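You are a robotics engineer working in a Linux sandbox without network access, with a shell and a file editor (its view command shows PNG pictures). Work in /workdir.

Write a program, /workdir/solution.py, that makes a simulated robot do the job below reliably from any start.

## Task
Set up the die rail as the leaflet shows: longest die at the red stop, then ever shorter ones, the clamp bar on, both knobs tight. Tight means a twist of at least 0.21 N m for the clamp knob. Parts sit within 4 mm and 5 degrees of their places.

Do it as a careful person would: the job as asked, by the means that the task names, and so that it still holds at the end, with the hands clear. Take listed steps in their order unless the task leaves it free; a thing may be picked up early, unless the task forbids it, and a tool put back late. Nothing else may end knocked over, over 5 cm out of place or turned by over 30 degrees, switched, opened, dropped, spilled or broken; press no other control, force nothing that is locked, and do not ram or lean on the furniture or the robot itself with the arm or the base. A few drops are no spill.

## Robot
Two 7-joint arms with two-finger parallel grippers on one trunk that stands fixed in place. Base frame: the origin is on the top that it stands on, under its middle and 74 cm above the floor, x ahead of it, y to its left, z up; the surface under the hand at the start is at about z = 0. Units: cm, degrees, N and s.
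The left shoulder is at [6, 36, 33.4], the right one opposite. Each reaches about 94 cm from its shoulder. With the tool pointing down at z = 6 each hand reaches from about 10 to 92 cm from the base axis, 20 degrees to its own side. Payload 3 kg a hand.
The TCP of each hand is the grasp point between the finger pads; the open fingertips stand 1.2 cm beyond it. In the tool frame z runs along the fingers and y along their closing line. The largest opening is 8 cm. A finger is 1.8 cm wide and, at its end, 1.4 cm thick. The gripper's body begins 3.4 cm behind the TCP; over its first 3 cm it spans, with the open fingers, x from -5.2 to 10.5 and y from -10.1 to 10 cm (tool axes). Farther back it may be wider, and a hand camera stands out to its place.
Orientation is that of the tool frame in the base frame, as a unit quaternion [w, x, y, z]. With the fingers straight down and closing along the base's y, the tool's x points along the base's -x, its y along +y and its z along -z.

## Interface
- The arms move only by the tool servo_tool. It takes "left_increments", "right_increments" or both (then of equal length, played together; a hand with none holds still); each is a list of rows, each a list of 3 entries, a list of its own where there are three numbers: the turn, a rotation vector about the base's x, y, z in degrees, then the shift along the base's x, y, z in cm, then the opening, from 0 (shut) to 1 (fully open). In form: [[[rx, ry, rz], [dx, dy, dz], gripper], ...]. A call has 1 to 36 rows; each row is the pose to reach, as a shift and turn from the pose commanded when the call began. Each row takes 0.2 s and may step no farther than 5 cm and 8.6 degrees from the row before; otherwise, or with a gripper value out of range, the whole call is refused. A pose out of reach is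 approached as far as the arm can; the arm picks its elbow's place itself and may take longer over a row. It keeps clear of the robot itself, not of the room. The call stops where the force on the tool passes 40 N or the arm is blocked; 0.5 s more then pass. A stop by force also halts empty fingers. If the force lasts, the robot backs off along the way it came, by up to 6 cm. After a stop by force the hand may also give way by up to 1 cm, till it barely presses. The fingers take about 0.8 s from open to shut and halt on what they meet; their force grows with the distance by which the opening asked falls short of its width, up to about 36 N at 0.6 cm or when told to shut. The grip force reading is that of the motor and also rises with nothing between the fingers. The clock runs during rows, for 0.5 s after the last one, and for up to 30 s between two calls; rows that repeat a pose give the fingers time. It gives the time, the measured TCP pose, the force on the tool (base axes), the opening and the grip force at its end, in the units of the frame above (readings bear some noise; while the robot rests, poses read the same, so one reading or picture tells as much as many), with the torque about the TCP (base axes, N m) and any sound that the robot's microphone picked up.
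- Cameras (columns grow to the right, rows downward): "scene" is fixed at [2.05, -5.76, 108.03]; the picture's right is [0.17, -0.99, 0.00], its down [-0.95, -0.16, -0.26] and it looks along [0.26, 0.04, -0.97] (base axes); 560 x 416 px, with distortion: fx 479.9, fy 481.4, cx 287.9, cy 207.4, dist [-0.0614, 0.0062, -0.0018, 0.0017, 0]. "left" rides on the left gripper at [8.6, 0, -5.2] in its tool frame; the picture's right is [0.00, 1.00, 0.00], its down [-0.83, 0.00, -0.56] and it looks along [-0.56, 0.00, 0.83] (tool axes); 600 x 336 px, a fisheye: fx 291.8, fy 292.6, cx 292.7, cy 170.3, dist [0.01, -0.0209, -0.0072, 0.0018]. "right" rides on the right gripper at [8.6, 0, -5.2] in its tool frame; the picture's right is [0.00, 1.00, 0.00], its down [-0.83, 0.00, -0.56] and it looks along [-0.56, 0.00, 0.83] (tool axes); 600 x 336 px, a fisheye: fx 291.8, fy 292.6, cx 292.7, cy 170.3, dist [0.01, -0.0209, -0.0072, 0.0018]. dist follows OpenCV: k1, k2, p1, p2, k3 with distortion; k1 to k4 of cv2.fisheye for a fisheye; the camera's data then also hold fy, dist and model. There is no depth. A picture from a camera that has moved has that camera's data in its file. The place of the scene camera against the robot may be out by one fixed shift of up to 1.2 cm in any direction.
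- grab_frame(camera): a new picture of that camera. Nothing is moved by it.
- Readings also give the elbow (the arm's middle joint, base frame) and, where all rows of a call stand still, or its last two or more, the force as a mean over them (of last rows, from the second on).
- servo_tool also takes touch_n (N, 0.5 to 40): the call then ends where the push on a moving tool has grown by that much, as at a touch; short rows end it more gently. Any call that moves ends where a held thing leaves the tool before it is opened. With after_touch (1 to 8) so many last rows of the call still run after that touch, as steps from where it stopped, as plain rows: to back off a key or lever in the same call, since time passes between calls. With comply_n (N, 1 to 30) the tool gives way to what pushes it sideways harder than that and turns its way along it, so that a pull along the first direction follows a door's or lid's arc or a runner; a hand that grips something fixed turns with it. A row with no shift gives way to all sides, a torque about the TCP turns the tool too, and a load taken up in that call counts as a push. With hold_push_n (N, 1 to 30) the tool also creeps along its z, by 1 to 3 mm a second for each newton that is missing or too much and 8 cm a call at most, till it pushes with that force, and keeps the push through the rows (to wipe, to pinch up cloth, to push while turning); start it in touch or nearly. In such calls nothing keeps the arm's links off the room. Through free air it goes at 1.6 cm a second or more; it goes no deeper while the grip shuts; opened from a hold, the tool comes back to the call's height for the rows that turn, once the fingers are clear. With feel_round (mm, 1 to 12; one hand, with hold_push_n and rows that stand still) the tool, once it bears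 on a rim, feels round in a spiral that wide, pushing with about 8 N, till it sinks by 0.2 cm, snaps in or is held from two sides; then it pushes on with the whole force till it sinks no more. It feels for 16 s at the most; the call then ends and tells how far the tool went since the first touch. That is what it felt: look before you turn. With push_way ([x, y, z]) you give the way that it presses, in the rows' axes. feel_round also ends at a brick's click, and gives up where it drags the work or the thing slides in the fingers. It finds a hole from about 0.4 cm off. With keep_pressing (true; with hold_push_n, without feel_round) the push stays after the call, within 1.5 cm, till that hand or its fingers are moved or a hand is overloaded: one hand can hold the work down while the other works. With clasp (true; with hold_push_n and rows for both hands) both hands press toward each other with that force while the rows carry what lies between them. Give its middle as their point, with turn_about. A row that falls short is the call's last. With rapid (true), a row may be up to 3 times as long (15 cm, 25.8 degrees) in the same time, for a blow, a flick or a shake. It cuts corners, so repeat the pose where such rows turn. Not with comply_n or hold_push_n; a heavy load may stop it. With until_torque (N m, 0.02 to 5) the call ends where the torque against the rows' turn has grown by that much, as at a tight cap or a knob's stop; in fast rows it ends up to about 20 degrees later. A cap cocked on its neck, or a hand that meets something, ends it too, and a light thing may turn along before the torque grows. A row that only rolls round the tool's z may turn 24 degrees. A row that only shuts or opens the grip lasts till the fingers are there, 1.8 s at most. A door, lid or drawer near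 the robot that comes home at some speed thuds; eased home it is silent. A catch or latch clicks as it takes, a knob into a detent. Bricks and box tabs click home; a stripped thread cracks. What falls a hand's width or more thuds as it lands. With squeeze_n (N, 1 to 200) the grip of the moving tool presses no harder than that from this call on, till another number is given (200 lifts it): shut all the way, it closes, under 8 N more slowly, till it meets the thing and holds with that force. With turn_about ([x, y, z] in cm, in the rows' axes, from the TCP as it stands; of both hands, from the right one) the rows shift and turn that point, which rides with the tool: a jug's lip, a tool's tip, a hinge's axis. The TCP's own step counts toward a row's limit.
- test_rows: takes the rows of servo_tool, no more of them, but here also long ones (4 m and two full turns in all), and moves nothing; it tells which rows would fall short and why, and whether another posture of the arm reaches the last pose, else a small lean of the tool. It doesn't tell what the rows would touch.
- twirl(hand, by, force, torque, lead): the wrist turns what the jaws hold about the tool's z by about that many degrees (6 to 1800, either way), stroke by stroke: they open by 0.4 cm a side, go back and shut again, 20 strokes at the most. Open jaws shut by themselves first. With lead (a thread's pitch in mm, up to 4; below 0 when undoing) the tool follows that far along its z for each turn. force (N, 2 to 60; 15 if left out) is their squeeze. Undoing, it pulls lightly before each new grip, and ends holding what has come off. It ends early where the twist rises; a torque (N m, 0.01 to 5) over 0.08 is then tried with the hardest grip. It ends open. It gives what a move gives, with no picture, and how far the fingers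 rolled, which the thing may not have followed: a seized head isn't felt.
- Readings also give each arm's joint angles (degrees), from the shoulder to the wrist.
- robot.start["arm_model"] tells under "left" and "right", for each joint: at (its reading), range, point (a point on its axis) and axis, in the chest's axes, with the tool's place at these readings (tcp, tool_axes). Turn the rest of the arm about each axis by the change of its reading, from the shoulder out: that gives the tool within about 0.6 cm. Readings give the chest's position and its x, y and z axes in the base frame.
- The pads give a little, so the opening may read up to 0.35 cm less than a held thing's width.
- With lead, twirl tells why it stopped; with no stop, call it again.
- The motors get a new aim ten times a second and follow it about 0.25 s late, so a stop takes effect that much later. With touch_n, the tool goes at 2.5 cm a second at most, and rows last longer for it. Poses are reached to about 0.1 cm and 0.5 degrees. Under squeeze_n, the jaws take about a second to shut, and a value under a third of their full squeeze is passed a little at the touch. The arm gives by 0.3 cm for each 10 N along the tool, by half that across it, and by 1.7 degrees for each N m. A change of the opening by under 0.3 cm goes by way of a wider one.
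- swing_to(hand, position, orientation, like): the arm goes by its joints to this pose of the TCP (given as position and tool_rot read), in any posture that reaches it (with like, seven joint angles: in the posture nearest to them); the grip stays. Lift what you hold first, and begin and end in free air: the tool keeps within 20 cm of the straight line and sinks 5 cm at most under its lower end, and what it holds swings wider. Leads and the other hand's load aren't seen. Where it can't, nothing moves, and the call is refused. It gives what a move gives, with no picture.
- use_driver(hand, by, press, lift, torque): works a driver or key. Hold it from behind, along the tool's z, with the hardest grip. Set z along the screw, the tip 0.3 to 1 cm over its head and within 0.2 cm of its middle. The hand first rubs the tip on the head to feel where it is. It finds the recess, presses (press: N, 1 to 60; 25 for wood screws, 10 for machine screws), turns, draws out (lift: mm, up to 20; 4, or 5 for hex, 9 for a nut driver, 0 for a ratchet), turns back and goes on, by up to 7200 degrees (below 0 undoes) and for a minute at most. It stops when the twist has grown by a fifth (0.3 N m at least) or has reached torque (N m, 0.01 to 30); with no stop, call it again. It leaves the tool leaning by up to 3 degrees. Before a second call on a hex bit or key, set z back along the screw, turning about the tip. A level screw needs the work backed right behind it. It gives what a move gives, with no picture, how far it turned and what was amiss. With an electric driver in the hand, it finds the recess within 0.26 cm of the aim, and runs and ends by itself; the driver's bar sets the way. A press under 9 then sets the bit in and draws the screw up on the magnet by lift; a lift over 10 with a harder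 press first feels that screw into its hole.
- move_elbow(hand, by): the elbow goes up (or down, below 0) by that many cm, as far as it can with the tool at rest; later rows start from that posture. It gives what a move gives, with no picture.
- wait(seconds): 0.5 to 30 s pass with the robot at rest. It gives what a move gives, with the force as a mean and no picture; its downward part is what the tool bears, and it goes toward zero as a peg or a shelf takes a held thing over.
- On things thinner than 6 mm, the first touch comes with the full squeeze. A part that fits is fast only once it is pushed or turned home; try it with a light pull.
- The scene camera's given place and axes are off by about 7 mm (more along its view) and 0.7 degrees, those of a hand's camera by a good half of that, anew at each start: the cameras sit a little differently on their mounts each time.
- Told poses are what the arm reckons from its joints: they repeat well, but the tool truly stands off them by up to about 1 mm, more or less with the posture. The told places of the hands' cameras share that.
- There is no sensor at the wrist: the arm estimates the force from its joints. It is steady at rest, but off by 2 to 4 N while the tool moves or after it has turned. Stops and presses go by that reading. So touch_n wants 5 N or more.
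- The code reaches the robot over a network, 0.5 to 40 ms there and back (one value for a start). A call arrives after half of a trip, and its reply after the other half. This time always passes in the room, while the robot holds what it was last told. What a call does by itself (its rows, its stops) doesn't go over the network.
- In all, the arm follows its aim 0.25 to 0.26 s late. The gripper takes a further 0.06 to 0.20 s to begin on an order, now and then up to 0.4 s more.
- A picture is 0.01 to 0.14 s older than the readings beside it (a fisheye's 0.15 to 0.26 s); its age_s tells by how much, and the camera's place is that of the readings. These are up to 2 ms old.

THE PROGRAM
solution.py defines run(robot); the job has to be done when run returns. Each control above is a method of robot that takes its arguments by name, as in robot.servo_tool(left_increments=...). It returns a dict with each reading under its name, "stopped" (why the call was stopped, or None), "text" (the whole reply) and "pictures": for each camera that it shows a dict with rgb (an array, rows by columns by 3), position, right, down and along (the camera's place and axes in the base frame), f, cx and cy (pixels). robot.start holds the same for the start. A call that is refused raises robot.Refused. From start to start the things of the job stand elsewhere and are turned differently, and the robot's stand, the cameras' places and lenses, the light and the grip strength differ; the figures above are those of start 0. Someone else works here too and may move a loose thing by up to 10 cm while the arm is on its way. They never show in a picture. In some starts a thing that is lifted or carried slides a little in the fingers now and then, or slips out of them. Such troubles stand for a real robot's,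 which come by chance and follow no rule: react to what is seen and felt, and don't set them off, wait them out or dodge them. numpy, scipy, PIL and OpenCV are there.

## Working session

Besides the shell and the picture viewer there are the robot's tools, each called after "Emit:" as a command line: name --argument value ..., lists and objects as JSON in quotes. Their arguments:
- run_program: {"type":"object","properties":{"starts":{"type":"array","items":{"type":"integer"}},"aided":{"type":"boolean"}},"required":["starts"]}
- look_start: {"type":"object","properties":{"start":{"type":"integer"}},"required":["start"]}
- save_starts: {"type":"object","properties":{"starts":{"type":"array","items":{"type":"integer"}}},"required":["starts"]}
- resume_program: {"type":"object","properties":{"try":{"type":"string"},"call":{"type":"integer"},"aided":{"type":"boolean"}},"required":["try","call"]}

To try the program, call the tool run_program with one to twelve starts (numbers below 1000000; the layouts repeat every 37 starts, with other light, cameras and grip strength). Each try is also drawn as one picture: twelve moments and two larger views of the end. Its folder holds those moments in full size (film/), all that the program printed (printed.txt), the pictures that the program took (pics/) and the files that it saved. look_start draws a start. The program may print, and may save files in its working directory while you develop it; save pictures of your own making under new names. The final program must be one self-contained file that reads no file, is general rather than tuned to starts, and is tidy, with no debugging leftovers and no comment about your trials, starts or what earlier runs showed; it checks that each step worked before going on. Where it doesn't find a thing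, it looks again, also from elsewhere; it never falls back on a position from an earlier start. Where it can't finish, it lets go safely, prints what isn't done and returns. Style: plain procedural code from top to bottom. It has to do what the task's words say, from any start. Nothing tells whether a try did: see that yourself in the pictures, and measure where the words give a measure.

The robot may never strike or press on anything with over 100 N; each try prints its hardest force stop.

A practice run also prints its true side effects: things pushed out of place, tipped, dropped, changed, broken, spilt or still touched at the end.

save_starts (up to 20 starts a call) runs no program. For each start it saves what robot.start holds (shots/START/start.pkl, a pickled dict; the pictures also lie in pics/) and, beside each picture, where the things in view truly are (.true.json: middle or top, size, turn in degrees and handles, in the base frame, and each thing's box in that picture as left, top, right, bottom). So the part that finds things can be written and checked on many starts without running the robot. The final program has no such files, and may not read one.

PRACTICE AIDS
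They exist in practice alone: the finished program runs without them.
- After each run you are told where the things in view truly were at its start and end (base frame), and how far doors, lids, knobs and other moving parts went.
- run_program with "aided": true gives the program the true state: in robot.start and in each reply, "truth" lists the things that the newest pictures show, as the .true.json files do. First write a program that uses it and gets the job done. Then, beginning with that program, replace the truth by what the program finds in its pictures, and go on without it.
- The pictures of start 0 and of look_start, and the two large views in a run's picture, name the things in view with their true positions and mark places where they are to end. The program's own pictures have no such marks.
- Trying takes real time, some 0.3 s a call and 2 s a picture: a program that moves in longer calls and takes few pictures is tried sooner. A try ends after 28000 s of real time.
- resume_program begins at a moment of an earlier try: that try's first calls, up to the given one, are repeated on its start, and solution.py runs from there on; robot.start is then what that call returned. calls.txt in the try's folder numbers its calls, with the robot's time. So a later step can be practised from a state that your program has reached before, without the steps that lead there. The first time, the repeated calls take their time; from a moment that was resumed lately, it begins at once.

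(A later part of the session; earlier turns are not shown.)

```bash
cd /workdir && cat src/p0_head.py src/p1_arm.py src/p7_carry.py
```

```text
"""Set up the die rail: seven dies from the red stop on, the clamp bar, two tight knobs.

Lengths are in cm and angles in degrees. A pose is a 4 x 4 matrix in the base frame.
"""
import itertools

import cv2
import numpy as np
from numpy.linalg import inv, norm
from scipy.ndimage import gaussian_filter1d, map_coordinates
from scipy.optimize import linear_sum_assignment
from scipy.spatial import cKDTree
from scipy.spatial.transform import Rotation


class Setback(Exception):
    """A step did not work out; it is tried again from a new look."""


# What is known of the robot and the table; run() fills it in.
state = {}
HANDS = ("left", "right")
OTHER = {"left": "right", "right": "left"}


# ---------------------------------------------------------------- poses

def frame(rotation=None, position=(0, 0, 0)):
    pose = np.eye(4)
    if rotation is not None:
        pose[:3, :3] = rotation
    pose[:3, 3] = position
    return pose


def shift(x=0.0, y=0.0, z=0.0):
    return frame(position=(x, y, z))


def spin(axis, angle):
    """Rotation matrices about the axis 0, 1 or 2, for one angle or many."""
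    angle = np.radians(angle)
    i, j = (axis + 1) % 3, (axis + 2) % 3
    rotation = np.zeros(np.shape(angle) + (3, 3))
    rotation[..., axis, axis] = 1
    rotation[..., i, i] = rotation[..., j, j] = np.cos(angle)
    rotation[..., j, i] = np.sin(angle)
    rotation[..., i, j] = -np.sin(angle)
    return rotation


def turn(axis, angle):
    return frame(spin("xyz".index(axis), angle))


def nudge(six):
    """The pose made of a shift and a rotation vector."""
    return frame(Rotation.from_rotvec(six[3:], degrees=True).as_matrix(), six[:3])


def rotation_vector(rotation):
    return Rotation.from_matrix(rotation[:3, :3]).as_rotvec(degrees=True)


def carry(pose, points):
    return np.asarray(points, float) @ pose[:3, :3].T + pose[:3, 3]


def heading(vector):
    return np.degrees(np.arctan2(vector[1], vector[0]))


def wrap(angle, period=360):
    return (angle + period / 2) % period - period / 2


DOWN = turn("y", 180)


# ---------------------------------------------------------------- shapes, as boxes (low corner, high corner)

DIE_LENGTHS = (7.0, 5.0, 4.0, 3.0, 2.5, 2.0, 1.5)
DIE_HEIGHT, DIE_BODY, DIE_SHOULDERS, TANG_HEIGHT = 5.2, 1.6, 3.0, 1.2
RAIL_TOP, STOP_Y, STOP_TOP, RIB_TOP = 3.0, 12.66, 4.36, 3.8
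STUD_X, STUD_Y, STUD_TOP = -2.4, 16.5, 5.6
SEAT_Z = RAIL_TOP - TANG_HEIGHT
BAR_WIDTH, BAR_THICKNESS = 3.0, 1.0
KNOB_HEIGHT, KNOB_WIDTH, KNOB_CAP, KNOB_BOSS = 2.4, 3.1, 0.9, 0.85
LEAFLET_LEAN = 30
CORNERS = np.array(list(itertools.product((0, 1), repeat=3)), bool)

# The rail's y runs along the slot towards the red stop. A die's x runs along its length, from
# the middle of its foot. The leaflet's y runs along the lower edge of its sheet.
BOXES = {
    "rail": [((-4.45, -19, 0), (-0.65, 19, RAIL_TOP)), ((0.65, -19, 0), (2.24, 19, RAIL_TOP)),
             ((-0.65, STOP_Y, RAIL_TOP), (2.04, 14.3, STOP_TOP)),
             ((-0.65, -14.3, RAIL_TOP), (2.04, -STOP_Y, STOP_TOP)),
             ((-3.82, -18, RAIL_TOP), (-3.24, 18, RIB_TOP)), ((-4.45, -19, 0), (2.24, 19, 1.6)),
             ((-2.75, 16.15, RAIL_TOP), (-2.05, 16.85, STUD_TOP)),
             ((-2.75, -16.85, RAIL_TOP), (-2.05, -16.15, STUD_TOP))],
    "holder": [((-2.5, -11.5, 0), (-0.7, 11.5, 2.2)), ((0.7, -11.5, 0), (2.5, 11.5, 2.2)),
               ((-2.5, -11.5, 0), (2.5, 11.5, 0.8))],
    "bar": [((-1.5, -18, 0), (1.5, 18, BAR_THICKNESS))],
    "knob": [((-x * radius, -y * radius, low), (x * radius, y * radius, high))
             for radius, low, high in ((1.58, 1.15, KNOB_HEIGHT), (KNOB_BOSS, 0, 1.15))
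             for x, y in ((0.7, 0.7), (0.92, 0.38), (0.38, 0.92))],
    "leaflet": [((0, -21, 0), (0.4, 21, 30.6))],
}


def boxes(thing):
    if thing["kind"] != "die":
        return np.array(BOXES[thing["kind"]], float)
    half = thing["length"] / 2
    return np.array([((-half, -0.64, 0), (half, 0.64, TANG_HEIGHT + 0.1)),
                     ((-half, -1.5, TANG_HEIGHT), (half, 1.5, 2.0)),
                     ((-half, -0.8, 1.9), (half, 0.8, DIE_HEIGHT))])


def box_corners(thing):
    parts = boxes(thing)
    return np.where(CORNERS, parts[:, 1:], parts[:, :1])


def centre(thing):
    parts = boxes(thing)
    return carry(thing["pose"], (parts[:, 0].min(0) + parts[:, 1].max(0)) / 2)


def lowest(thing):
    return carry(thing["pose"], box_corners(thing))[..., 2].min()


def upright(thing):
    return thing["pose"][2, 2] > 0.9


def name(thing):
    return f"{thing['length'] * 10:.0f} mm die" if thing["kind"] == "die" else thing["kind"]


def box_surface(box_list, spacing):
    """Points spread over the faces of boxes."""
    points = []
    for low, high in box_list:
        axes = [np.linspace(a, b, int(np.ceil((b - a) / spacing)) + 1) for a, b in zip(low, high)]
        grid = np.stack(np.meshgrid(*axes), -1).reshape(-1, 3)
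        points.append(grid[(np.isclose(grid, low) | np.isclose(grid, high)).any(1)])
    return np.concatenate(points)


# ---------------------------------------------------------------- the arms' kinematics and outline

SHOULDER = {"left": np.array([6, 36, 33.4]), "right": np.array([6, -36, 33.4])}
JOINT_SIGN = {"left": np.array([-1, 1, -1, -1, -1, -1, -1]), "right": np.array([1, 1, 1, -1, 1, -1, 1])}
JOINT_ZERO = np.array([0, 0, 0, 0, 0, 180, 0])
JOINT_LOW = np.array([-164, -99, -164, 6, -164, -33, -209.0])
JOINT_HIGH = np.array([164, 99, 164, 174, 164, 179, 119.0])
LINK_TWIST = [spin(0, angle) for angle in (0, -90, 90, 90, -90, 90, 90)]
LINK_OFFSET = np.array([[0, 0, 0], [0, 0, 0], [0, -31.6, 0], [8.25, 0, 0], [-8.25, 38.4, 0],
                        [0, 0, 0], [8.8, 0, 0]])
TOOL_LENGTH = 20.7
GIVE = 0.012  # cm for each N across the tool
LONGEST_HOP = np.array([55, 55, 55, 55, 55, 55, 90])
PARKED = np.array([-15, -28, 0, 105, 0, 100, -15.0])

# Balls that cover an arm: link (7 is the tool), middle, radius.
BALLS = np.array([
    (0, 0, 0, -29, 7.8), (0, 0, 0, -23, 6.6), (0, 0, 0, -17, 6), (0, 0, 0, -11, 6.2),
    (0, 0, 3, -5, 6), (0, 0, -3, -5, 6), (0, 0, 7.3, 0, 5.8), (0, 0, -7.3, 0, 5.8),
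    (1, 0, -7, 3, 6), (1, 0, -7, -3, 6), (1, 0, -13, 0, 6), (1, 0, -19, 0, 5.8),
    (2, 0, 0, -9, 6), (2, 3, 0, -4, 6), (3, 0, 0, 6, 5.5), (3, 0, 0, -6, 5.5),
    (3, -4, 4, 0, 6), (3, -8.25, 10, 0, 5.7), (4, 0, 0, -22, 5.5), (4, 0, 4, -17, 4.5),
    (4, 0, 8, -12, 3.2), (4, 0, 9, -6.5, 3.2), (4, 0, 8, 0, 4.8), (4, 0, 3, 0, 5),
    (5, 0, 0, 0, 5.2), (5, 4.5, 0, 0, 5.2), (5, 8.8, 3.8, 0, 4.7), (5, 8.8, -1.5, 0, 4.7),
    (7, 0, 0, -14.2, 4.7), (7, 0, 6.8, -12.3, 2.6), (7, 0, -6.8, -12.3, 2.6),
    (7, 0, 7.6, -5.6, 3), (7, 0, -7.6, -5.6, 3), (7, 0, 7.6, -8.6, 3), (7, 0, -7.6, -8.6, 3),
    (7, 0, 2.6, -6.6, 3.6), (7, 0, -2.6, -6.6, 3.6), (7, 9, 0, -6.5, 2.3), (7, -4, 0, -6.1, 2.5),
    (7, 0, 3.5, -1, 2.6), (7, 0, -3.5, -1, 2.6)])
BALL_LINK, BALL_RADIUS = BALLS[:, 0].astype(int), BALLS[:, 4]
ARM_BALLS = np.arange(8, 31)
LOWER_BALLS, WRIST_BALLS = np.arange(12), np.arange(20, len(BALLS))
# How near the middles of two balls may come; the robot keeps further off the arms' pillars (balls 0 to 7).
BALLS_APART = BALL_RADIUS[:, None] + BALL_RADIUS + 0.5
BALLS_APART[:-2, :8] += 0.9
BALLS_APART[-2:, :8] -= 1.5
PILLAR_RADIUS = 10.3
HAND_BODY = np.concatenate([
    box_surface([((-2, -10.1, -10.5), (2, 10.1, -3.3)), ((-5.2, -1.7, -7.8), (-2, 1.7, -4.4))], 1.4),
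    carry(shift(9, 0, -6.5) @ turn("y", -34), box_surface([((-1.4, -1.6, -1.1), (1.4, 1.6, 1.1))], 1.2)),
    np.linspace((3, 0, -9.2), (8, 0, -7.2), 5)])
FINGER_BOXES = [((-0.9, 0, -0.6), (0.9, 1.4, 1.2)), ((-1, 0.8, -1.5), (1, 2, -0.6)),
                ((-1.05, 1.1, -3.3), (1.05, 2.6, -1.5))]
FINGER = box_surface(FINGER_BOXES, 0.65)


def link_frames(hand, joints):
    """Places and rotations of the seven links and the tool, for one posture or many."""
    angles = np.asarray(joints) * JOINT_SIGN[hand] + JOINT_ZERO
    rotation = np.broadcast_to(np.eye(3), angles.shape[:-1] + (3, 3))
    place, places, rotations = SHOULDER[hand], [], []
    for i in range(7):
        place = place + rotation @ LINK_OFFSET[i]
        rotation = rotation @ LINK_TWIST[i] @ spin(2, angles[..., i])
        places.append(place)
        rotations.append(rotation)
    places.append(place + rotation[..., 2] * TOOL_LENGTH)
    rotations.append(rotation @ spin(2, 180))
    return np.stack(places, -2), np.stack(rotations, -3)


def tool_pose(hand, joints):
    places, rotations = link_frames(hand, joints)
    return frame(rotations[-1], places[-1])


def postures(hand, pose):
    """All postures that reach a pose, in steps of the last joint."""
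    last = np.arange(JOINT_LOW[6] + 1, JOINT_HIGH[6], 3.0) * JOINT_SIGN[hand][6]
    wrist_axes = pose[:3, :3] @ spin(2, 180 - last) @ LINK_TWIST[6].T
    wrist = pose[:3, 3] - TOOL_LENGTH * pose[:3, 2] - LINK_OFFSET[6, 0] * wrist_axes[:, :, 0]
    back = np.einsum("nji,nj->ni", wrist_axes, SHOULDER[hand] - wrist)
    upper, fore = LINK_OFFSET[2] - LINK_OFFSET[3], LINK_OFFSET[4]
    with np.errstate(invalid="ignore"):
        bend = np.arccos((upper @ upper + fore @ fore - (back ** 2).sum(1)) / (2 * norm(upper) * norm(fore)))
        fourth = np.degrees(bend) + heading(upper) - heading(fore)
        span = spin(2, -fourth) @ upper - fore
        twist = np.degrees(np.arcsin(back[:, 2] / span[:, 0]))
    found = []
    for fifth in (twist, 180 - twist):
        sixth = heading((span[:, 0] * np.cos(np.radians(fifth)), span[:, 1])) - heading(back.T)
        chain = (LINK_TWIST[3] @ spin(2, fourth) @ LINK_TWIST[4] @ spin(2, fifth)
                 @ LINK_TWIST[5] @ spin(2, sixth))
        axes = wrist_axes @ np.swapaxes(chain, 1, 2)
        for side in (1, -1):
            first = heading(side * axes[:, :2, 2].T)
            second = side * np.degrees(np.arccos(np.clip(axes[:, 2, 2], -1, 1)))
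            third = heading((-side * axes[:, 2, 0], side * axes[:, 2, 1]))
            found.append(np.stack([first, second, third, fourth, fifth, sixth, last], 1))
    middle = (JOINT_LOW + JOINT_HIGH) / 2
    joints = wrap((np.concatenate(found) - JOINT_ZERO) * JOINT_SIGN[hand] - middle) + middle
    return joints[((joints > JOINT_LOW + 2) & (joints < JOINT_HIGH - 2)).all(1)]


def ball_places(hand, joints):
    places, rotations = link_frames(hand, joints)
    middles = BALLS[:, 1:4] * np.where((BALL_LINK == 4)[:, None] & (hand == "left"), (1, -1, 1), 1)
    return places[..., BALL_LINK, :] + np.einsum("...nij,nj->...ni", rotations[..., BALL_LINK, :, :], middles)


# ---------------------------------------------------------------- picking up and putting down

def rise(hands, height):
    glide({hand: shift(z=height) @ pose_of(hand) for hand in hands})


def rise_clear(hands):
    """Lift hands straight up until they, and what they hold, may swing freely."""
    targets = {}
    for hand in hands:
        pose, held = pose_of(hand), state["held"][hand]
        low = carry(pose, np.concatenate([HAND_BODY, finger_points(opening_of(hand))]))[:, 2].min()
        if held:
            low = min(low, lowest({**held, "pose": pose @ held["in_hand"]}))
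        if low < FREE_HEIGHT - 0.5:
            targets[hand] = shift(z=FREE_HEIGHT - low) @ pose
    if targets:
        glide(targets)


def grips_width(hand, width):
    return -0.4 < opening_of(hand) - width < 0.25


def still_held(hand):
    thing = state["held"][hand]
    if not grips_width(hand, thing["width"]):
        raise Setback(f"the {name(thing)} has slipped")


def close_on(thing, hands, width):
    openings = {hand: state["grip"][hand] for hand in hands}
    set_grip(dict.fromkeys(hands, 0))
    if not all(grips_width(hand, width) for hand in hands):
        set_grip(openings)
        raise Setback(f"the fingers missed the {name(thing)}")
    state["held"].update(dict.fromkeys(hands, thing))
    thing.update(width=width, pick=None)


def let_go(hands, opening):
    set_grip(dict.fromkeys(hands, opening))
    state["held"].update(dict.fromkeys(hands))


def in_fingers(hand, target, grip):
    """The pose of a thing in a hand that was aimed at a target; the fingers centre it between them."""
    x, _, z = (inv(pose_of(hand)) @ target)[:3, 3]
    return shift(x, 0, z) @ inv(grip)


def reach_for(thing, pick):
    """Bring open fingers round a thing, after a close look at it; returns the pose that was aimed at."""
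    hand = pick["hand"]
    park(OTHER[hand])
    set_grip({hand: pick["opening"]})
    swing(hand, pick["posture"])
    view = take_view(hand)
    if thing["kind"] != "knob" or upright(thing):
        locate(thing, view)
    if thing["kind"] == "die":
        check_length(thing, view)
    target = thing["pose"] @ pick["grip"]["pose"]
    if hand_gap(target, pick["opening"], obstacles(all_but(thing))) < LEAST_GAP - 0.3:
        raise Setback(f"there is no room round the {name(thing)}")
    glide({hand: drawn_up(target, min(6.5, pose_of(hand)[2, 3] - target[2, 3]))})
    feel({hand: target}, 0.5, 9)
    if norm((pose_of(hand) - target)[:3, 3]) > 0.35:
        shun(hand, pick["posture"])
        raise Setback(f"the hand met something above the {name(thing)}")
    return target


def pick_up(thing, pick):
    hand, grip = pick["hand"], pick["grip"]
    target = reach_for(thing, pick)
    close_on(thing, [hand], grip["width"])
    thing.update(in_hand=in_fingers(hand, target, grip["pose"]), pick=pick)
    glide({hand: shift(z=1.5) @ pose_of(hand)}, 0.5)
    still_held(hand)
    rise_clear([hand])
    still_held(hand)


def look_at_held(hand, place):
    """See how the held thing sits in the fingers and that it can still go to its place; returns the picture."""
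    thing = state["held"][hand]
    view = take_view(hand)
    still_held(hand)
    if not check_hold(hand, view):
        raise Setback(f"the {name(thing)} has turned in the fingers")
    if hand_gap(place @ inv(thing["in_hand"]), thing["width"] + 0.6, obstacles(all_but(thing))) < 0.15:
        raise Setback(f"the {name(thing)} has slid too far in the fingers")
    return view


def lower(hand, place, step, beyond, force=7):
    """Lower the held thing to a place until it touches; returns how far above that place it is then."""
    held = state["held"][hand]
    feel({hand: shift(z=-beyond) @ place @ inv(held["in_hand"])}, step, force)
    still_held(hand)
    return (pose_of(hand) @ held["in_hand"])[2, 3] - place[2, 3]


def leave(hand, opening):
    let_go([hand], opening)
    glide({hand: shift(z=3) @ pose_of(hand)}, 0.8)
    rise_clear([hand])


def put_down(thing, put, leeway=0.6):
    """Set the held thing down; it may touch down so much too high."""
    hand, place = put["hand"], put["place"]
    swing(hand, put["posture"])
    view = take_view(hand)
    still_held(hand)
    nominal = thing["in_hand"]
    check_hold(hand, view)
    if hand_gap(place @ inv(thing["in_hand"]), put["opening"], obstacles(all_but(thing))) < 0.1:
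        thing["in_hand"] = nominal
    glide({hand: shift(z=min(6, FREE_HEIGHT - lowest({**thing, "pose": place}))) @ place @ inv(thing["in_hand"])})
    lower(hand, shift(z=1) @ place, 0.5, 0, 10)
    if lower(hand, place, 0.15, 0.5) > leeway:
        raise Setback(f"the {name(thing)} met something on its way down")
    thing["pose"] = place
    thing.pop("slot", None)
    leave(hand, put["opening"])


def slide_clear(thing, goal, moves, limit=np.inf):
    """Press on a thing with shut fingers and slide it to where it is easier to take; returns whether it did."""
    plan = plan_slide(thing, goal, moves, limit)
    if plan:
        pick, offset = plan
        hand = pick["hand"]
        note("slide", name(thing), hand, offset.round(1), round(pick["cost"], 1))
        target = reach_for(thing, pick)
        rows = rows_to(hand, target, 1) * 4 + rows_to(hand, shift(*offset) @ target, int(norm(offset) * 3.3))
        order("servo_tool", **{hand + "_increments": rows}, hold_push_n=7, push_way=[0, 0, -1])
        thing["pose"] = shift(*(pose_of(hand) - target)[:2, 3]) @ thing["pose"]
        rise_clear([hand])
    return bool(plan)


def fetch(thing, goal):
    """Pick a thing up so that it can go to its goal, moving it or others first if need be; returns the put."""
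    for _ in range(8):
        move = plan_next_move(thing, goal)
        if not move:
            thing["lost"] = slide_clear(thing, goal, 3)
            raise Setback(f"the fingers had no room to take the {name(thing)}")
        moved, pick, put, last = move
        note("plan", moved, pick, put, last)
        pick_up(moved, pick)
        if last:
            return put
        put_down(moved, put)
        if moved["kind"] == "knob" and moved["pose"][2, 2] < 0.99:
            raise Setback("the knob may have rolled")
    raise Setback(f"the {name(thing)} can't be brought to the rail")


def make_safe():
    """Put down what is still held, at a free spot if that can be done, and lift the hands clear."""
    order("wait", seconds=1)
    holding = [hand for hand in HANDS if state["held"][hand] and opening_of(hand) > 0.4]
    state["held"].update({hand: None for hand in HANDS if hand not in holding})
    if holding:
        thing = state["held"][holding[0]]
        pick, thing["pick"], thing["width"] = thing["pick"], None, opening_of(holding[0])
        plan = pick and plan_to_table(thing, all_but(thing), lambda _: True, rests_of(thing)[0], [pick])
        if plan:
            rise_clear(holding)
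            put_down(thing, plan[1], 2.5)
        else:
            feel({hand: shift(z=1.2 - pose_of(hand)[2, 3]) @ pose_of(hand) for hand in holding}, 0.5, 8)
            let_go(holding, min(thing["width"] + 1, 8))
    rise_clear(HANDS)
```

```bash
cd /workdir && cat src/p8_job.py
```

```text
# ---------------------------------------------------------------- the job

MOST_SETBACKS, ABOVE_ALL = 16, 36
TROUBLES = (Setback, ValueError, IndexError, cv2.error)  # a fit can fail on pictures that show too little
FIRST_TURN, THREAD_LEAD, RUN_DOWN_TORQUE, FINAL_TORQUE = 240, 1.25, 0.3, 0.45


def die_goal(length):
    """A die's place in the slot, behind all longer ones."""
    along = STOP_Y - sum(other for other in DIE_LENGTHS if other > length) - length / 2
    return {"width": DIE_BODY, "lean": 31, "roll": 0,
            "places": [state["rail"]["pose"] @ shift(0, along, SEAT_Z) @ turn("z", yaw) for yaw in (90, -90)]}


def fit_die(die):
    """Lower a die into the slot a little short of its place, and push it home."""
    put = fetch(die, die_goal(die["length"]))
    hand, seat = put["hand"], inv(state["rail"]["pose"]) @ put["place"]
    last = die["length"] == DIE_LENGTHS[-1]

    def tool(back, up):
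        return rail @ shift(0, -back, up) @ seat @ inv(die["in_hand"])

    swing(hand, put["posture"])
    for _ in range(3):
        rail = rail_seen(look_at_held(hand, put["place"]))
        glide({hand: tool(0.6, 6)})
        if not feel({hand: tool(0.6, 3)}, 0.5, 9):
            rail, back = rail_seen(look_at_held(hand, put["place"]), rail), 0.4
            if last:  # its gap is so narrow that it has to find its neighbour by touch first
                feel({hand: tool(-0.25, 3)}, 0.06, 6)
                back = (inv(rail) @ (tool(0, 3) - pose_of(hand)))[1, 3] + 0.15
            glide({hand: tool(back, 3 if last else 1.8)}, 0.5, touch_n=12)
            above = lower(hand, rail @ shift(0, -back) @ seat, 0.2, 0.4)
            if above < 0.4:
                break
        still_held(hand)
        rise_clear([hand])
    else:
        raise Setback(f"the {name(die)} does not go into the slot")
    glide({hand: tool(back, above + 0.08)})
    feel({hand: tool(-0.4, above + 0.08)}, 0.08, 6)
    still_held(hand)
    die.update(pose=put["place"], slot=True)
    leave(hand, put["opening"])
    if not sits(die, take_view(hand)):
        raise Setback(f"the {name(die)} is not at its place")
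    die["fitted"] = True


def check_row():
    """Make sure that all dies still stand in their places."""
    row = sorted(things_of("die", True), key=lambda die: -die["length"])
    views = []
    for along in (5, -7):
        point = carry(state["rail"]["pose"], (0, along, 5))
        views += views_from(HANDS, [viewpoint(point, 21, yaw, -34) for yaw in (0, 20, -20)])
    for index, die in enumerate(row):
        if not any(sits(die, view) for view in nearest_views(views, centre(die), 2)):
            for later in row[index:]:
                later["fitted"] = False
            raise Setback(f"the {name(die)} has left its place")


def bar_goal():
    """The bar's resting place on top of the dies, where both hands can get at its ends."""
    return {"width": BAR_WIDTH, "lean": 31, "roll": 0,
            "places": [state["rail"]["pose"] @ shift(z=SEAT_Z + DIE_HEIGHT) @ turn("z", yaw) for yaw in (0, 180)]}


def end_hold(hand, bar, other_joints):
    """How a hand best holds its end of the bar, both where that lies and on the studs: pose and posture."""
    side = 1 if hand == "left" else -1
    solid, seat = obstacles(all_but(bar)), state["rail"]["pose"] @ shift(STUD_X, 0, RIB_TOP)
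    best = (np.inf, None, None)
    for yaw, lean in itertools.product((-90 * side, 90 * side), range(-45, 46, 15)):
        hold = pad_pose((0, 16.3 * side, pad_depth(lean) - 0.006 * abs(lean)), yaw, lean)
        poses = [shift(z=13 - lowest(bar)) @ bar["pose"] @ hold, bar["pose"] @ hold, seat @ hold]
        posture, cost = best_posture(hand, poses, solid, other_joints)
        cost += abs(lean) / 6 + 3 * (yaw * side > 0) + 100 * max(0, 0.6 - hand_gap(poses[1], 4.4, solid))
        if cost < best[0] and hand_gap(poses[2], 4, solid) > LEAST_GAP:
            best = (cost, hold, posture)
    if best[1] is None:
        raise Setback(f"the {hand} hand can't reach its end of the bar")
    return best[1:]


def take_bar_ends(bar):
    """Grip both ends of the bar; returns its pose in each hand."""
    if bar["pose"][1, 1] < 0:
        bar["pose"] = bar["pose"] @ turn("z", 180)
    set_grip(dict.fromkeys(HANDS, 6 if lowest(bar) > STUD_TOP else 4.4))
    park("right")
    holds = {}
    for hand in HANDS:
        holds[hand], posture = end_hold(hand, bar, joints_of(OTHER[hand]))
        swing(hand, posture)
    targets = {}
    for hand in HANDS:
        locate(bar, take_view(hand))
        targets[hand] = bar["pose"] @ holds[hand]
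    glide({hand: shift(z=2.5) @ targets[hand] for hand in HANDS})
    feel(targets, 0.4, 10)
    if any(pose_of(hand)[2, 3] > targets[hand][2, 3] + 0.3 for hand in HANDS):
        raise Setback("a hand met something at the end of the bar")
    close_on(bar, HANDS, BAR_WIDTH)
    return {hand: in_fingers(hand, targets[hand], holds[hand]) for hand in HANDS}


def fit_bar(bar):
    """Lay the bar on the dies, then take it over the studs by its ends, where the fingers have room."""
    rail = state["rail"]["pose"]
    x, y, z = carry(inv(rail), centre(bar))
    if not (-4 < x < 1 and abs(y) < 1.5 and z > RAIL_TOP):
        if (trouble := trouble_with(bar, bar_goal(), all_but(bar), 1)) > 8:  # no room to grip it near its middle
            slide_clear(bar, bar_goal(), 1, trouble - 6)
        put_down(bar, fetch(bar, bar_goal()))
    in_hand = take_bar_ends(bar)
    misses = {hand: np.zeros(3) for hand in HANDS}

    def tools(across, height):
        place = rail @ shift(STUD_X + across, 0, height)
        return {hand: shift(*misses[hand]) @ place @ inv(in_hand[hand]) for hand in HANDS}

    def check_hands():
        for hand in HANDS:
            still_held(hand)

    rise(HANDS, 7.6 - min(lowest(bar), 7))
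    check_hands()
    glide(tools(-0.4, 7.6), 0.7)
    for _ in range(3):
        check_hands()
        feel(tools(-0.4, 6.3), 0.5, 10)
        glide(tools(0, 6.3), 0.2)
        for hand, side in zip(HANDS, (1, -1)):
            view = take_view(hand)
            check_hands()
            bar["in_hand"] = in_hand[hand]
            check_hold(hand, view, False)
            hole = carry(view["tool"] @ bar["in_hand"], (0, side * STUD_Y, 0))
            stud = carry(rail_seen(view), (STUD_X, side * STUD_Y, 6.3))
            misses[hand] += stud - hole + view["tool"][:3, 3] - tools(0, 6.3)[hand][:3, 3]
            note("miss", hand, (stud - hole).round(2), misses[hand].round(2))
        misses["left"][1] = misses["right"][1] = (misses["left"][1] + misses["right"][1]) / 2
        glide(tools(0, 6.0), 0.2)
        feel(tools(0, RIB_TOP - 0.3), 0.15, 10)
        check_hands()
        if all(pose_of(hand)[2, 3] < target[2, 3] + 0.4 for hand, target in tools(0, RIB_TOP).items()):
            break
        glide(tools(0, 6.3), 0.4)
    else:
        raise Setback("the bar does not go over the studs")
    let_go(HANDS, 4)
    bar["pose"] = rail @ shift(STUD_X, 0, RIB_TOP)
    rise_clear(HANDS)
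    if not all(sits(bar, take_view(hand)) for hand in HANDS):
        raise Setback("the bar is not at its place")
    bar["fitted"] = True


def knob_goal(side):
    seat = state["rail"]["pose"] @ shift(STUD_X, side * STUD_Y, STUD_TOP)
    return {"width": KNOB_WIDTH, "lean": 1, "roll": FIRST_TURN,
            "places": [seat @ turn("z", yaw) for yaw in range(0, 360, 30)]}


def roll(hand, angle):
    """Turn the held knob clockwise about its axis while pressing it down lightly."""
    axis = (pose_of(hand) @ state["held"][hand]["in_hand"] - pose_of(hand))[:3, 3]
    rows = [[[0, 0, -float(step)], [0, 0, 0], 0] for step in np.linspace(0, angle, abs(angle) // 8 + 1)[1:]]
    order("servo_tool", **{hand + "_increments": rows}, turn_about=axis.tolist(), hold_push_n=6)


def start_knob(knob, side):
    """Turn a knob onto its stud without letting go, and try with a light pull that the thread holds."""
    put = fetch(knob, knob_goal(side))
    hand, seat = put["hand"], inv(state["rail"]["pose"]) @ put["place"]
    for _ in range(3):
        swing(hand, put["posture"])
        rail = rail_seen(look_at_held(hand, put["place"]))
        feel({hand: rail @ shift(z=1.5) @ seat @ inv(knob["in_hand"])}, 0.7, 10)
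        rail = rail_seen(look_at_held(hand, put["place"]), rail)
        glide({hand: rail @ shift(z=0.5) @ seat @ inv(knob["in_hand"])}, 0.4)
        above = lower(hand, rail @ seat, 0.1, 0.6, 6)
        note("above", round(above, 2))
        if abs(above) < 0.4:
            roll(hand, FIRST_TURN)
            low = pose_of(hand)
            glide({hand: shift(z=0.9) @ low}, 0.1, touch_n=16)
            still_held(hand)
            note("pull", round(pose_of(hand)[2, 3] - low[2, 3], 2))
            if pose_of(hand)[2, 3] < low[2, 3] + 0.2:
                break
        rise_clear([hand])
    else:
        raise Setback("the knob does not take on its stud")
    knob.update(pose=shift(z=-0.15) @ put["place"], fitted=True, side=side, tight=False)
    leave(hand, KNOB_WIDTH + 1.1)


def tighten(knob):
    """Run a knob down with a light grip, finish it with a firm one, and try that it is tight."""
    ways = [grip for grip in grips(knob) if lean_of(grip["pose"]) < 1]
    solid = obstacles(all_but(knob))
    picks = [pick for grip in ways for hand in HANDS if (pick := stance(hand, knob, grip, (1.2,), solid, 120))]
    if not picks:
        raise Setback("no hand can reach the knob")
    pick = min(picks, key=lambda pick: pick["cost"] + norm(joints_of(pick["hand"]) - pick["posture"]) / 100)
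    hand = pick["hand"]
    reach_for(knob, pick)
    for _ in range(4):
        stopped = order("twirl", hand=hand, by=1000, force=15, torque=RUN_DOWN_TORQUE, lead=THREAD_LEAD)
        if stopped:
            break
    knob["pose"] = shift(z=RIB_TOP + BAR_THICKNESS - STUD_TOP) @ knob_goal(knob["side"])["places"][0]
    for torque in (FINAL_TORQUE, RUN_DOWN_TORQUE):  # a weak grip may slide before the higher one is reached
        stopped = order("twirl", hand=hand, by=120, force=40, torque=torque, lead=THREAD_LEAD) or ""
    leave(hand, KNOB_WIDTH + 1.1)
    if "nothing" in stopped:
        knob["fitted"] = False
        raise Setback("the knob has come off")
    if not sits(knob, take_view(hand), 0.5) or "rose to the torque" not in stopped:
        raise Setback("the knob is not tight yet")
    knob["tight"] = True


def work():
    """Do the steps of the leaflet that are still open, in their order."""
    while things_of("die"):
        fit_die(max(things_of("die"), key=lambda die: die["length"]))
    for bar in things_of("bar"):
        if lowest(bar) < RAIL_TOP:
            check_row()
        fit_bar(bar)
    for side in (1, -1):
        if side not in [knob["side"] for knob in things_of("knob", True)]:
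            start_knob(max(things_of("knob"), key=lambda knob: side * centre(knob)[1]), side)
    for knob in things_of("knob", True)[::-1]:
        if not knob["tight"]:
            tighten(knob)


def open_steps():
    fitted = [die["length"] for die in things_of("die", True)]
    steps = [f"the {length * 10:.0f} mm die" for length in DIE_LENGTHS if length not in fitted]
    steps += [] if things_of("bar", True) else ["the clamp bar"]
    return steps + ["a tight knob"] * (2 - sum(knob["tight"] for knob in things_of("knob", True)))


def run(robot):
    state.update(robot=robot, now=robot.start, rail=None, things=[], held=dict.fromkeys(HANDS),
                 grip=dict.fromkeys(HANDS, 8), mount={hand: np.zeros(6) for hand in HANDS},
                 shunned={hand: [] for hand in HANDS}, setbacks=0, vain_searches=0,
                 random=np.random.default_rng(0))
    glide({hand: shift(z=max(0, ABOVE_ALL - pose_of(hand)[2, 3])) @ pose_of(hand) for hand in HANDS})

    while open_steps() and state["setbacks"] < MOST_SETBACKS and state["vain_searches"] < 2:
        try:
            make_safe()
            take_stock()
            work()
        except TROUBLES as trouble:
            print(f"Trying again: {trouble}.")
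            state["setbacks"] += 1

    for _ in range(3):
        try:
            make_safe()
            for hand in HANDS:
                park(hand)
            break
        except TROUBLES as trouble:
            print(f"While clearing the hands: {trouble}.")
    print("Not done: " + ", ".join(open_steps()) + "." if open_steps() else "The die rail is set up.")
```

```bash
cd /workdir && sed -n 1,60p src/p2_plan.py | head -5; cat src/p1_arm.py | sed -n 95,200p; cat src/p2_plan.py
```

```text
# ---------------------------------------------------------------- clearances and ways

# The robot's middle post and the feet of its arms.

def ball_places(hand, joints):
    places, rotations = link_frames(hand, joints)
    middles = BALLS[:, 1:4] * np.where((BALL_LINK == 4)[:, None] & (hand == "left"), (1, -1, 1), 1)
    return places[..., BALL_LINK, :] + np.einsum("...nij,nj->...ni", rotations[..., BALL_LINK, :, :], middles)


# ---------------------------------------------------------------- clearances and ways

# The robot's middle post and the feet of its arms.
ROBOT_BOXES = np.array([((-8, -5.3, 0), (5.2, 5.3, 14.5)), ((-14, -4, 0), (0, 4, 70)),
                        ((-10, 26.5, 0), (7, 45.5, 2)), ((-10, -45.5, 0), (7, -26.5, 2))], float)


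def obstacles(things, stand=ROBOT_BOXES):
    """The boxes of things and of the robot's stand, as arrays of axes, middles and half sizes."""
    parts = [(np.eye(4), box) for box in stand]
    for thing in things:
        pose = thing["pose"]
        if thing["kind"] == "leaflet":
            parts.append((pose @ turn("y", -LEAFLET_LEAN), np.array(((12, -21, 0), (20, 21, 20)))))
        parts += [(pose, box) for box in boxes(thing)]
    return (np.reshape([pose[:3, :3] for pose, _ in parts], (-1, 3, 3)),
            np.reshape([carry(pose, box.mean(0)) for pose, box in parts], (-1, 3)),
            np.reshape([(box[1] - box[0]) / 2 for _, box in parts], (-1, 3)))


def all_but(*left_out):
    return [thing for thing in state["things"] if not any(thing is other for other in left_out)]


def things_of(kind, fitted=False):
    return [thing for thing in state["things"] if thing["kind"] == kind and thing.get("fitted", False) == fitted]


def box_gaps(points, solid):
    """Distance from each point to each box; below zero inside it."""
    axes, middles, halves = solid
    local = (points.reshape(-1, 3) @ np.hstack(axes)).reshape(-1, len(axes), 3)
    outside = np.abs(local - np.einsum("ni,nij->nj", middles, axes)) - halves
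    gaps = np.sqrt((np.maximum(outside, 0) ** 2).sum(2)) + np.minimum(outside.max(2), 0)
    return gaps.reshape(points.shape[:-1] + (len(axes),))


def cloud_gap(points, solid, cap=4.0):
    """Least distance from some points to the boxes, up to a cap."""
    axes, middles, halves = solid
    reach = np.einsum("nij,nj->ni", np.abs(axes), halves) + cap
    near = ((middles + reach > points.min(0)) & (middles - reach < points.max(0))).all(1)
    if not near.any():
        return cap
    return min(cap, box_gaps(points, (axes[near], middles[near], halves[near])).min())


def finger_points(opening):
    one = FINGER + (0, opening / 2, 0)
    return np.concatenate([one, one * (1, -1, 1)])


def hand_gap(pose, opening, solid):
    """Clearance of a hand; the fingers, whose place is known best, count as 0.3 cm slimmer."""
    body, fingers = carry(pose, HAND_BODY), carry(pose, finger_points(opening))
    if any(norm((part - SHOULDER[hand])[:, :2], axis=1).min() < PILLAR_RADIUS
           for part in (body, fingers) for hand in HANDS):
        return 0
    return min(cloud_gap(body, solid), body[:, 2].min(),
               cloud_gap(fingers, solid) + 0.3, fingers[:, 2].min() + 0.5)


def arm_gap(hand, joints, solid, other_joints, balls=ARM_BALLS):
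    """Clearance of an arm from the table, the boxes, itself and the other arm, for each posture."""
    places = ball_places(hand, joints)
    some = places[:, balls]
    room = (np.minimum(box_gaps(some, solid).min(2), some[..., 2]) - BALL_RADIUS[balls]).min(1)
    own = norm(places[:, WRIST_BALLS, None] - places[:, None, LOWER_BALLS], axis=3)
    own = (own - BALLS_APART[np.ix_(WRIST_BALLS, LOWER_BALLS)]).min((1, 2))
    others = ball_places(OTHER[hand], other_joints)
    squares = (places ** 2).sum(2)[..., None] + (others ** 2).sum(1) - 2 * places @ others.T
    apart = (np.sqrt(np.maximum(squares, 0)) - BALLS_APART).min((1, 2))
    return np.minimum(room, np.minimum(own, apart))


def awkwardness(joints):
    """How far postures are from a relaxed one, with room at every joint."""
    room = np.minimum(joints - JOINT_LOW, JOINT_HIGH - joints)
    tight = np.clip((25, 20, 25, 14, 25, 20, 20) - room, 0, None) / (25, 20, 25, 14, 25, 20, 20)
    stretched = np.clip(50 - joints[..., 3], 0, None) / 15
    folded = np.clip(20 - joints[..., 5], 0, None) / 10
    return (6 * (tight ** 2).sum(-1) + stretched ** 2 + folded ** 2 + (joints[..., 2] / 90) ** 2
            + (joints[..., 4] / 90) ** 2 + 0.3 * (joints[..., 0] / 90) ** 2)


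def shun(hand, posture):
    """Note a posture that did not work out: its pose is avoided, and given up the second time."""
    state["shunned"][hand].append(tool_pose(hand, posture))


def best_posture(hand, poses, solid, other_joints=PARKED):
    """The best posture for the first pose from which the others follow smoothly, and its cost."""
    failures = sum(norm((old - poses[0])[:3, 3]) < 3 and norm(rotation_vector(old @ inv(poses[0]))) < 15
                   for old in state["shunned"][hand])
    if failures > 1:
        return None, np.inf
    latest = postures(hand, poses[0])
    stages = [latest]
    for pose in poses[1:]:
        options = postures(hand, pose)
        if not len(options) or not len(latest):
            return None, np.inf
        steps = norm(latest[:, None] - options, axis=2)
        smooth = steps.min(1) < 45
        latest = options[steps.argmin(1)[smooth]]
        stages = [stage[smooth] for stage in stages] + [latest]
    if not len(latest):
        return None, np.inf
    stages = np.array(stages)
    costs = awkwardness(stages).max(0)
    tried = np.argsort(costs)
    tried = np.union1d(tried[:16:2], tried[::max(1, len(tried) // 16)])
    gaps = arm_gap(hand, stages[:, tried].reshape(-1, 7), solid, other_joints).reshape(len(poses), -1).min(0)
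    costs = np.where(gaps > 1, costs[tried] + np.clip(4 - gaps, 0, None) ** 2 / 3, np.inf)
    if not np.isfinite(costs.min()):
        return None, np.inf
    return stages[0, tried[costs.argmin()]], costs.min() + 4 * failures


def way_gaps(hand, joints, solid):
    """Clearance of the whole arm and of what it holds, for each posture."""
    gaps = arm_gap(hand, joints, solid, joints_of(OTHER[hand]), np.arange(8, len(BALLS)))
    held = state["held"][hand]
    if held:
        places, rotations = link_frames(hand, joints)
        points = carry(held["in_hand"], box_surface(boxes(held), 3))
        points = points @ np.swapaxes(rotations[:, -1], 1, 2) + places[:, -1:]
        gaps = np.minimum(gaps, np.minimum(box_gaps(points, solid).min(2), points[..., 2]).min(1))
    return gaps


def find_way(hand, start, goal, shortest):
    """Postures that lead to the goal by straight, clear steps of the joints: the shortest way or another."""
    solid = obstacles(all_but(*state["held"].values()))
    ends = np.array([start, goal])
    end_gaps = way_gaps(hand, ends, solid)

    def clear(a, b):
        line = np.linspace(a, b, int(np.abs(b - a).max() / 3) + 2)
        from_ends = np.abs(line[:, None] - ends).max(2)
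        needed = np.minimum(3, (np.minimum(end_gaps, 3) - 0.4 + from_ends / 25).min(1))
        return (way_gaps(hand, line, solid) > needed).all()

    def raised(joints):
        found = [joints]
        for height in (6, 14):
            options = postures(hand, shift(z=height) @ tool_pose(hand, joints))
            if len(options):
                found.append(options[norm(options - joints, axis=1).argmin()])
        return [option for option in found if option is joints or clear(joints, option)]

    if shortest and clear(start, goal):
        return [goal]
    firsts, lasts = raised(start), raised(goal)
    middle = (start + goal) / 2
    detours = [None] + [(1 - share) * middle + share * PARKED for share in (0.3, 0.6, 1)] if shortest else []
    detours += list(np.clip(middle + state["random"].normal(0, 1, (150, 7)) * np.linspace(15, 70, 150)[:, None],
                            JOINT_LOW + 15, JOINT_HIGH - 15))
    for detour in detours:
        for first, last in itertools.product(firsts, lasts) if detour is None else [(firsts[-1], lasts[-1])]:
            stops = [first] + ([] if detour is None else [detour]) + [last]
            if all(clear(a, b) for a, b in zip(stops, stops[1:])):
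                way = stops + [goal]
                return [b for a, b in zip([start] + way, way) if np.abs(b - a).max() > 0.5]
    return []


# ---------------------------------------------------------------- moving

def joints_of(hand):
    return np.array(state["now"][hand + "_joint angles"])


def pose_of(hand):
    w, x, y, z = state["now"][hand + "_tool_rot"]
    return frame(Rotation.from_quat((x, y, z, w)).as_matrix(), state["now"][hand + "_position"])


def opening_of(hand):
    return state["now"][hand + "_gripper_width"]


def order(control, **arguments):
    """Call a control of the robot and keep its readings; returns why it stopped, if it did."""
    robot = state["robot"]
    try:
        state["now"] = {**state["now"], **getattr(robot, control)(**arguments)}
    except robot.Refused as refusal:
        raise Setback(f"{control} was refused: {refusal}") from None
    return state["now"]["stopped"]


def rows_to(hand, target, count):
    here = pose_of(hand)
    rotation, offset = rotation_vector(target @ inv(here)), target[:3, 3] - here[:3, 3]
    return [[(rotation * i / count).tolist(), (offset * i / count).tolist(), state["grip"][hand] / 8]
            for i in range(1, count + 1)]


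def glide(targets, step=2.5, **options):
    """Move hands in straight lines to their targets, a step per row; returns why it stopped."""
    if len(targets) == 2 and state["held"]["left"]:  # two hands on the bar must not pull against each other
        needs = np.array([(targets[hand] - pose_of(hand))[1, 3] for hand in HANDS])
        gives = np.array([GIVE * state["now"][hand + "_force"][1] for hand in HANDS])
        changes = (needs.mean() - needs) + (gives - gives.mean())
        targets = {hand: shift(y=change) @ targets[hand] for hand, change in zip(HANDS, changes)}
    count = 1
    for hand, target in targets.items():
        here = pose_of(hand)
        count = max(count, norm(target[:3, 3] - here[:3, 3]) / step, norm(rotation_vector(target @ inv(here))) / 6)
    count = min(34, int(np.ceil(count)))
    rows = {hand + "_increments": rows_to(hand, target, count) for hand, target in targets.items()}
    return order("servo_tool", **{key: each + each[-1:] for key, each in rows.items()}, **options)


def feel(targets, step, force):
    """Glide up to a touch; returns whether there was one. Joint friction can feign it, so it must repeat."""
    for _ in range(5):
        before = {hand: pose_of(hand)[:3, 3] for hand in targets}
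        if not glide(targets, step, touch_n=force):
            return False
        if max(norm(pose_of(hand)[:3, 3] - before[hand]) for hand in targets) < 0.1:
            break
    return True


def set_grip(openings, **options):
    """Set the fingers of hands to openings in cm; 0 grips."""
    state["grip"].update(openings)
    rows = {hand + "_increments": [[[0, 0, 0], [0, 0, 0], opening / 8]] * 2 for hand, opening in openings.items()}
    order("servo_tool", **rows, **options)


def hop(hand, joints):
    """Swing an arm to a posture nearby; returns whether the robot found its way."""
    pose = tool_pose(hand, joints)
    x, y, z, w = Rotation.from_matrix(pose[:3, :3]).as_quat().tolist()
    try:
        stopped = order("swing_to", hand=hand, position=pose[:3, 3].tolist(), orientation=[w, x, y, z],
                        like=joints.tolist())
    except Setback:
        return False
    if stopped and (state["held"][hand] or "left the tool" not in stopped):  # a slip may be reported late
        raise Setback(f"the {hand} arm was stopped on its way: {stopped}")
    return not stopped


def swing(hand, goal):
    """Take an arm through free air to a posture, in hops so short that they keep to the way planned."""
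    if np.abs(joints_of(hand) - goal).max() < 1:
        return
    for attempt in range(4):
        way = [joints_of(hand)] + find_way(hand, joints_of(hand), goal, attempt == 0)
        hops = [joints for a, b in zip(way, way[1:])
                for joints in np.linspace(a, b, int(np.abs((b - a) / LONGEST_HOP).max()) + 2)[1:]]
        if hops and all(hop(hand, joints) for joints in hops):
            return
    shun(hand, goal)
    raise Setback(f"the {hand} arm finds no way")


def park(hand):
    if np.abs(joints_of(hand) - PARKED).max() > 12:
        swing(hand, PARKED)
```

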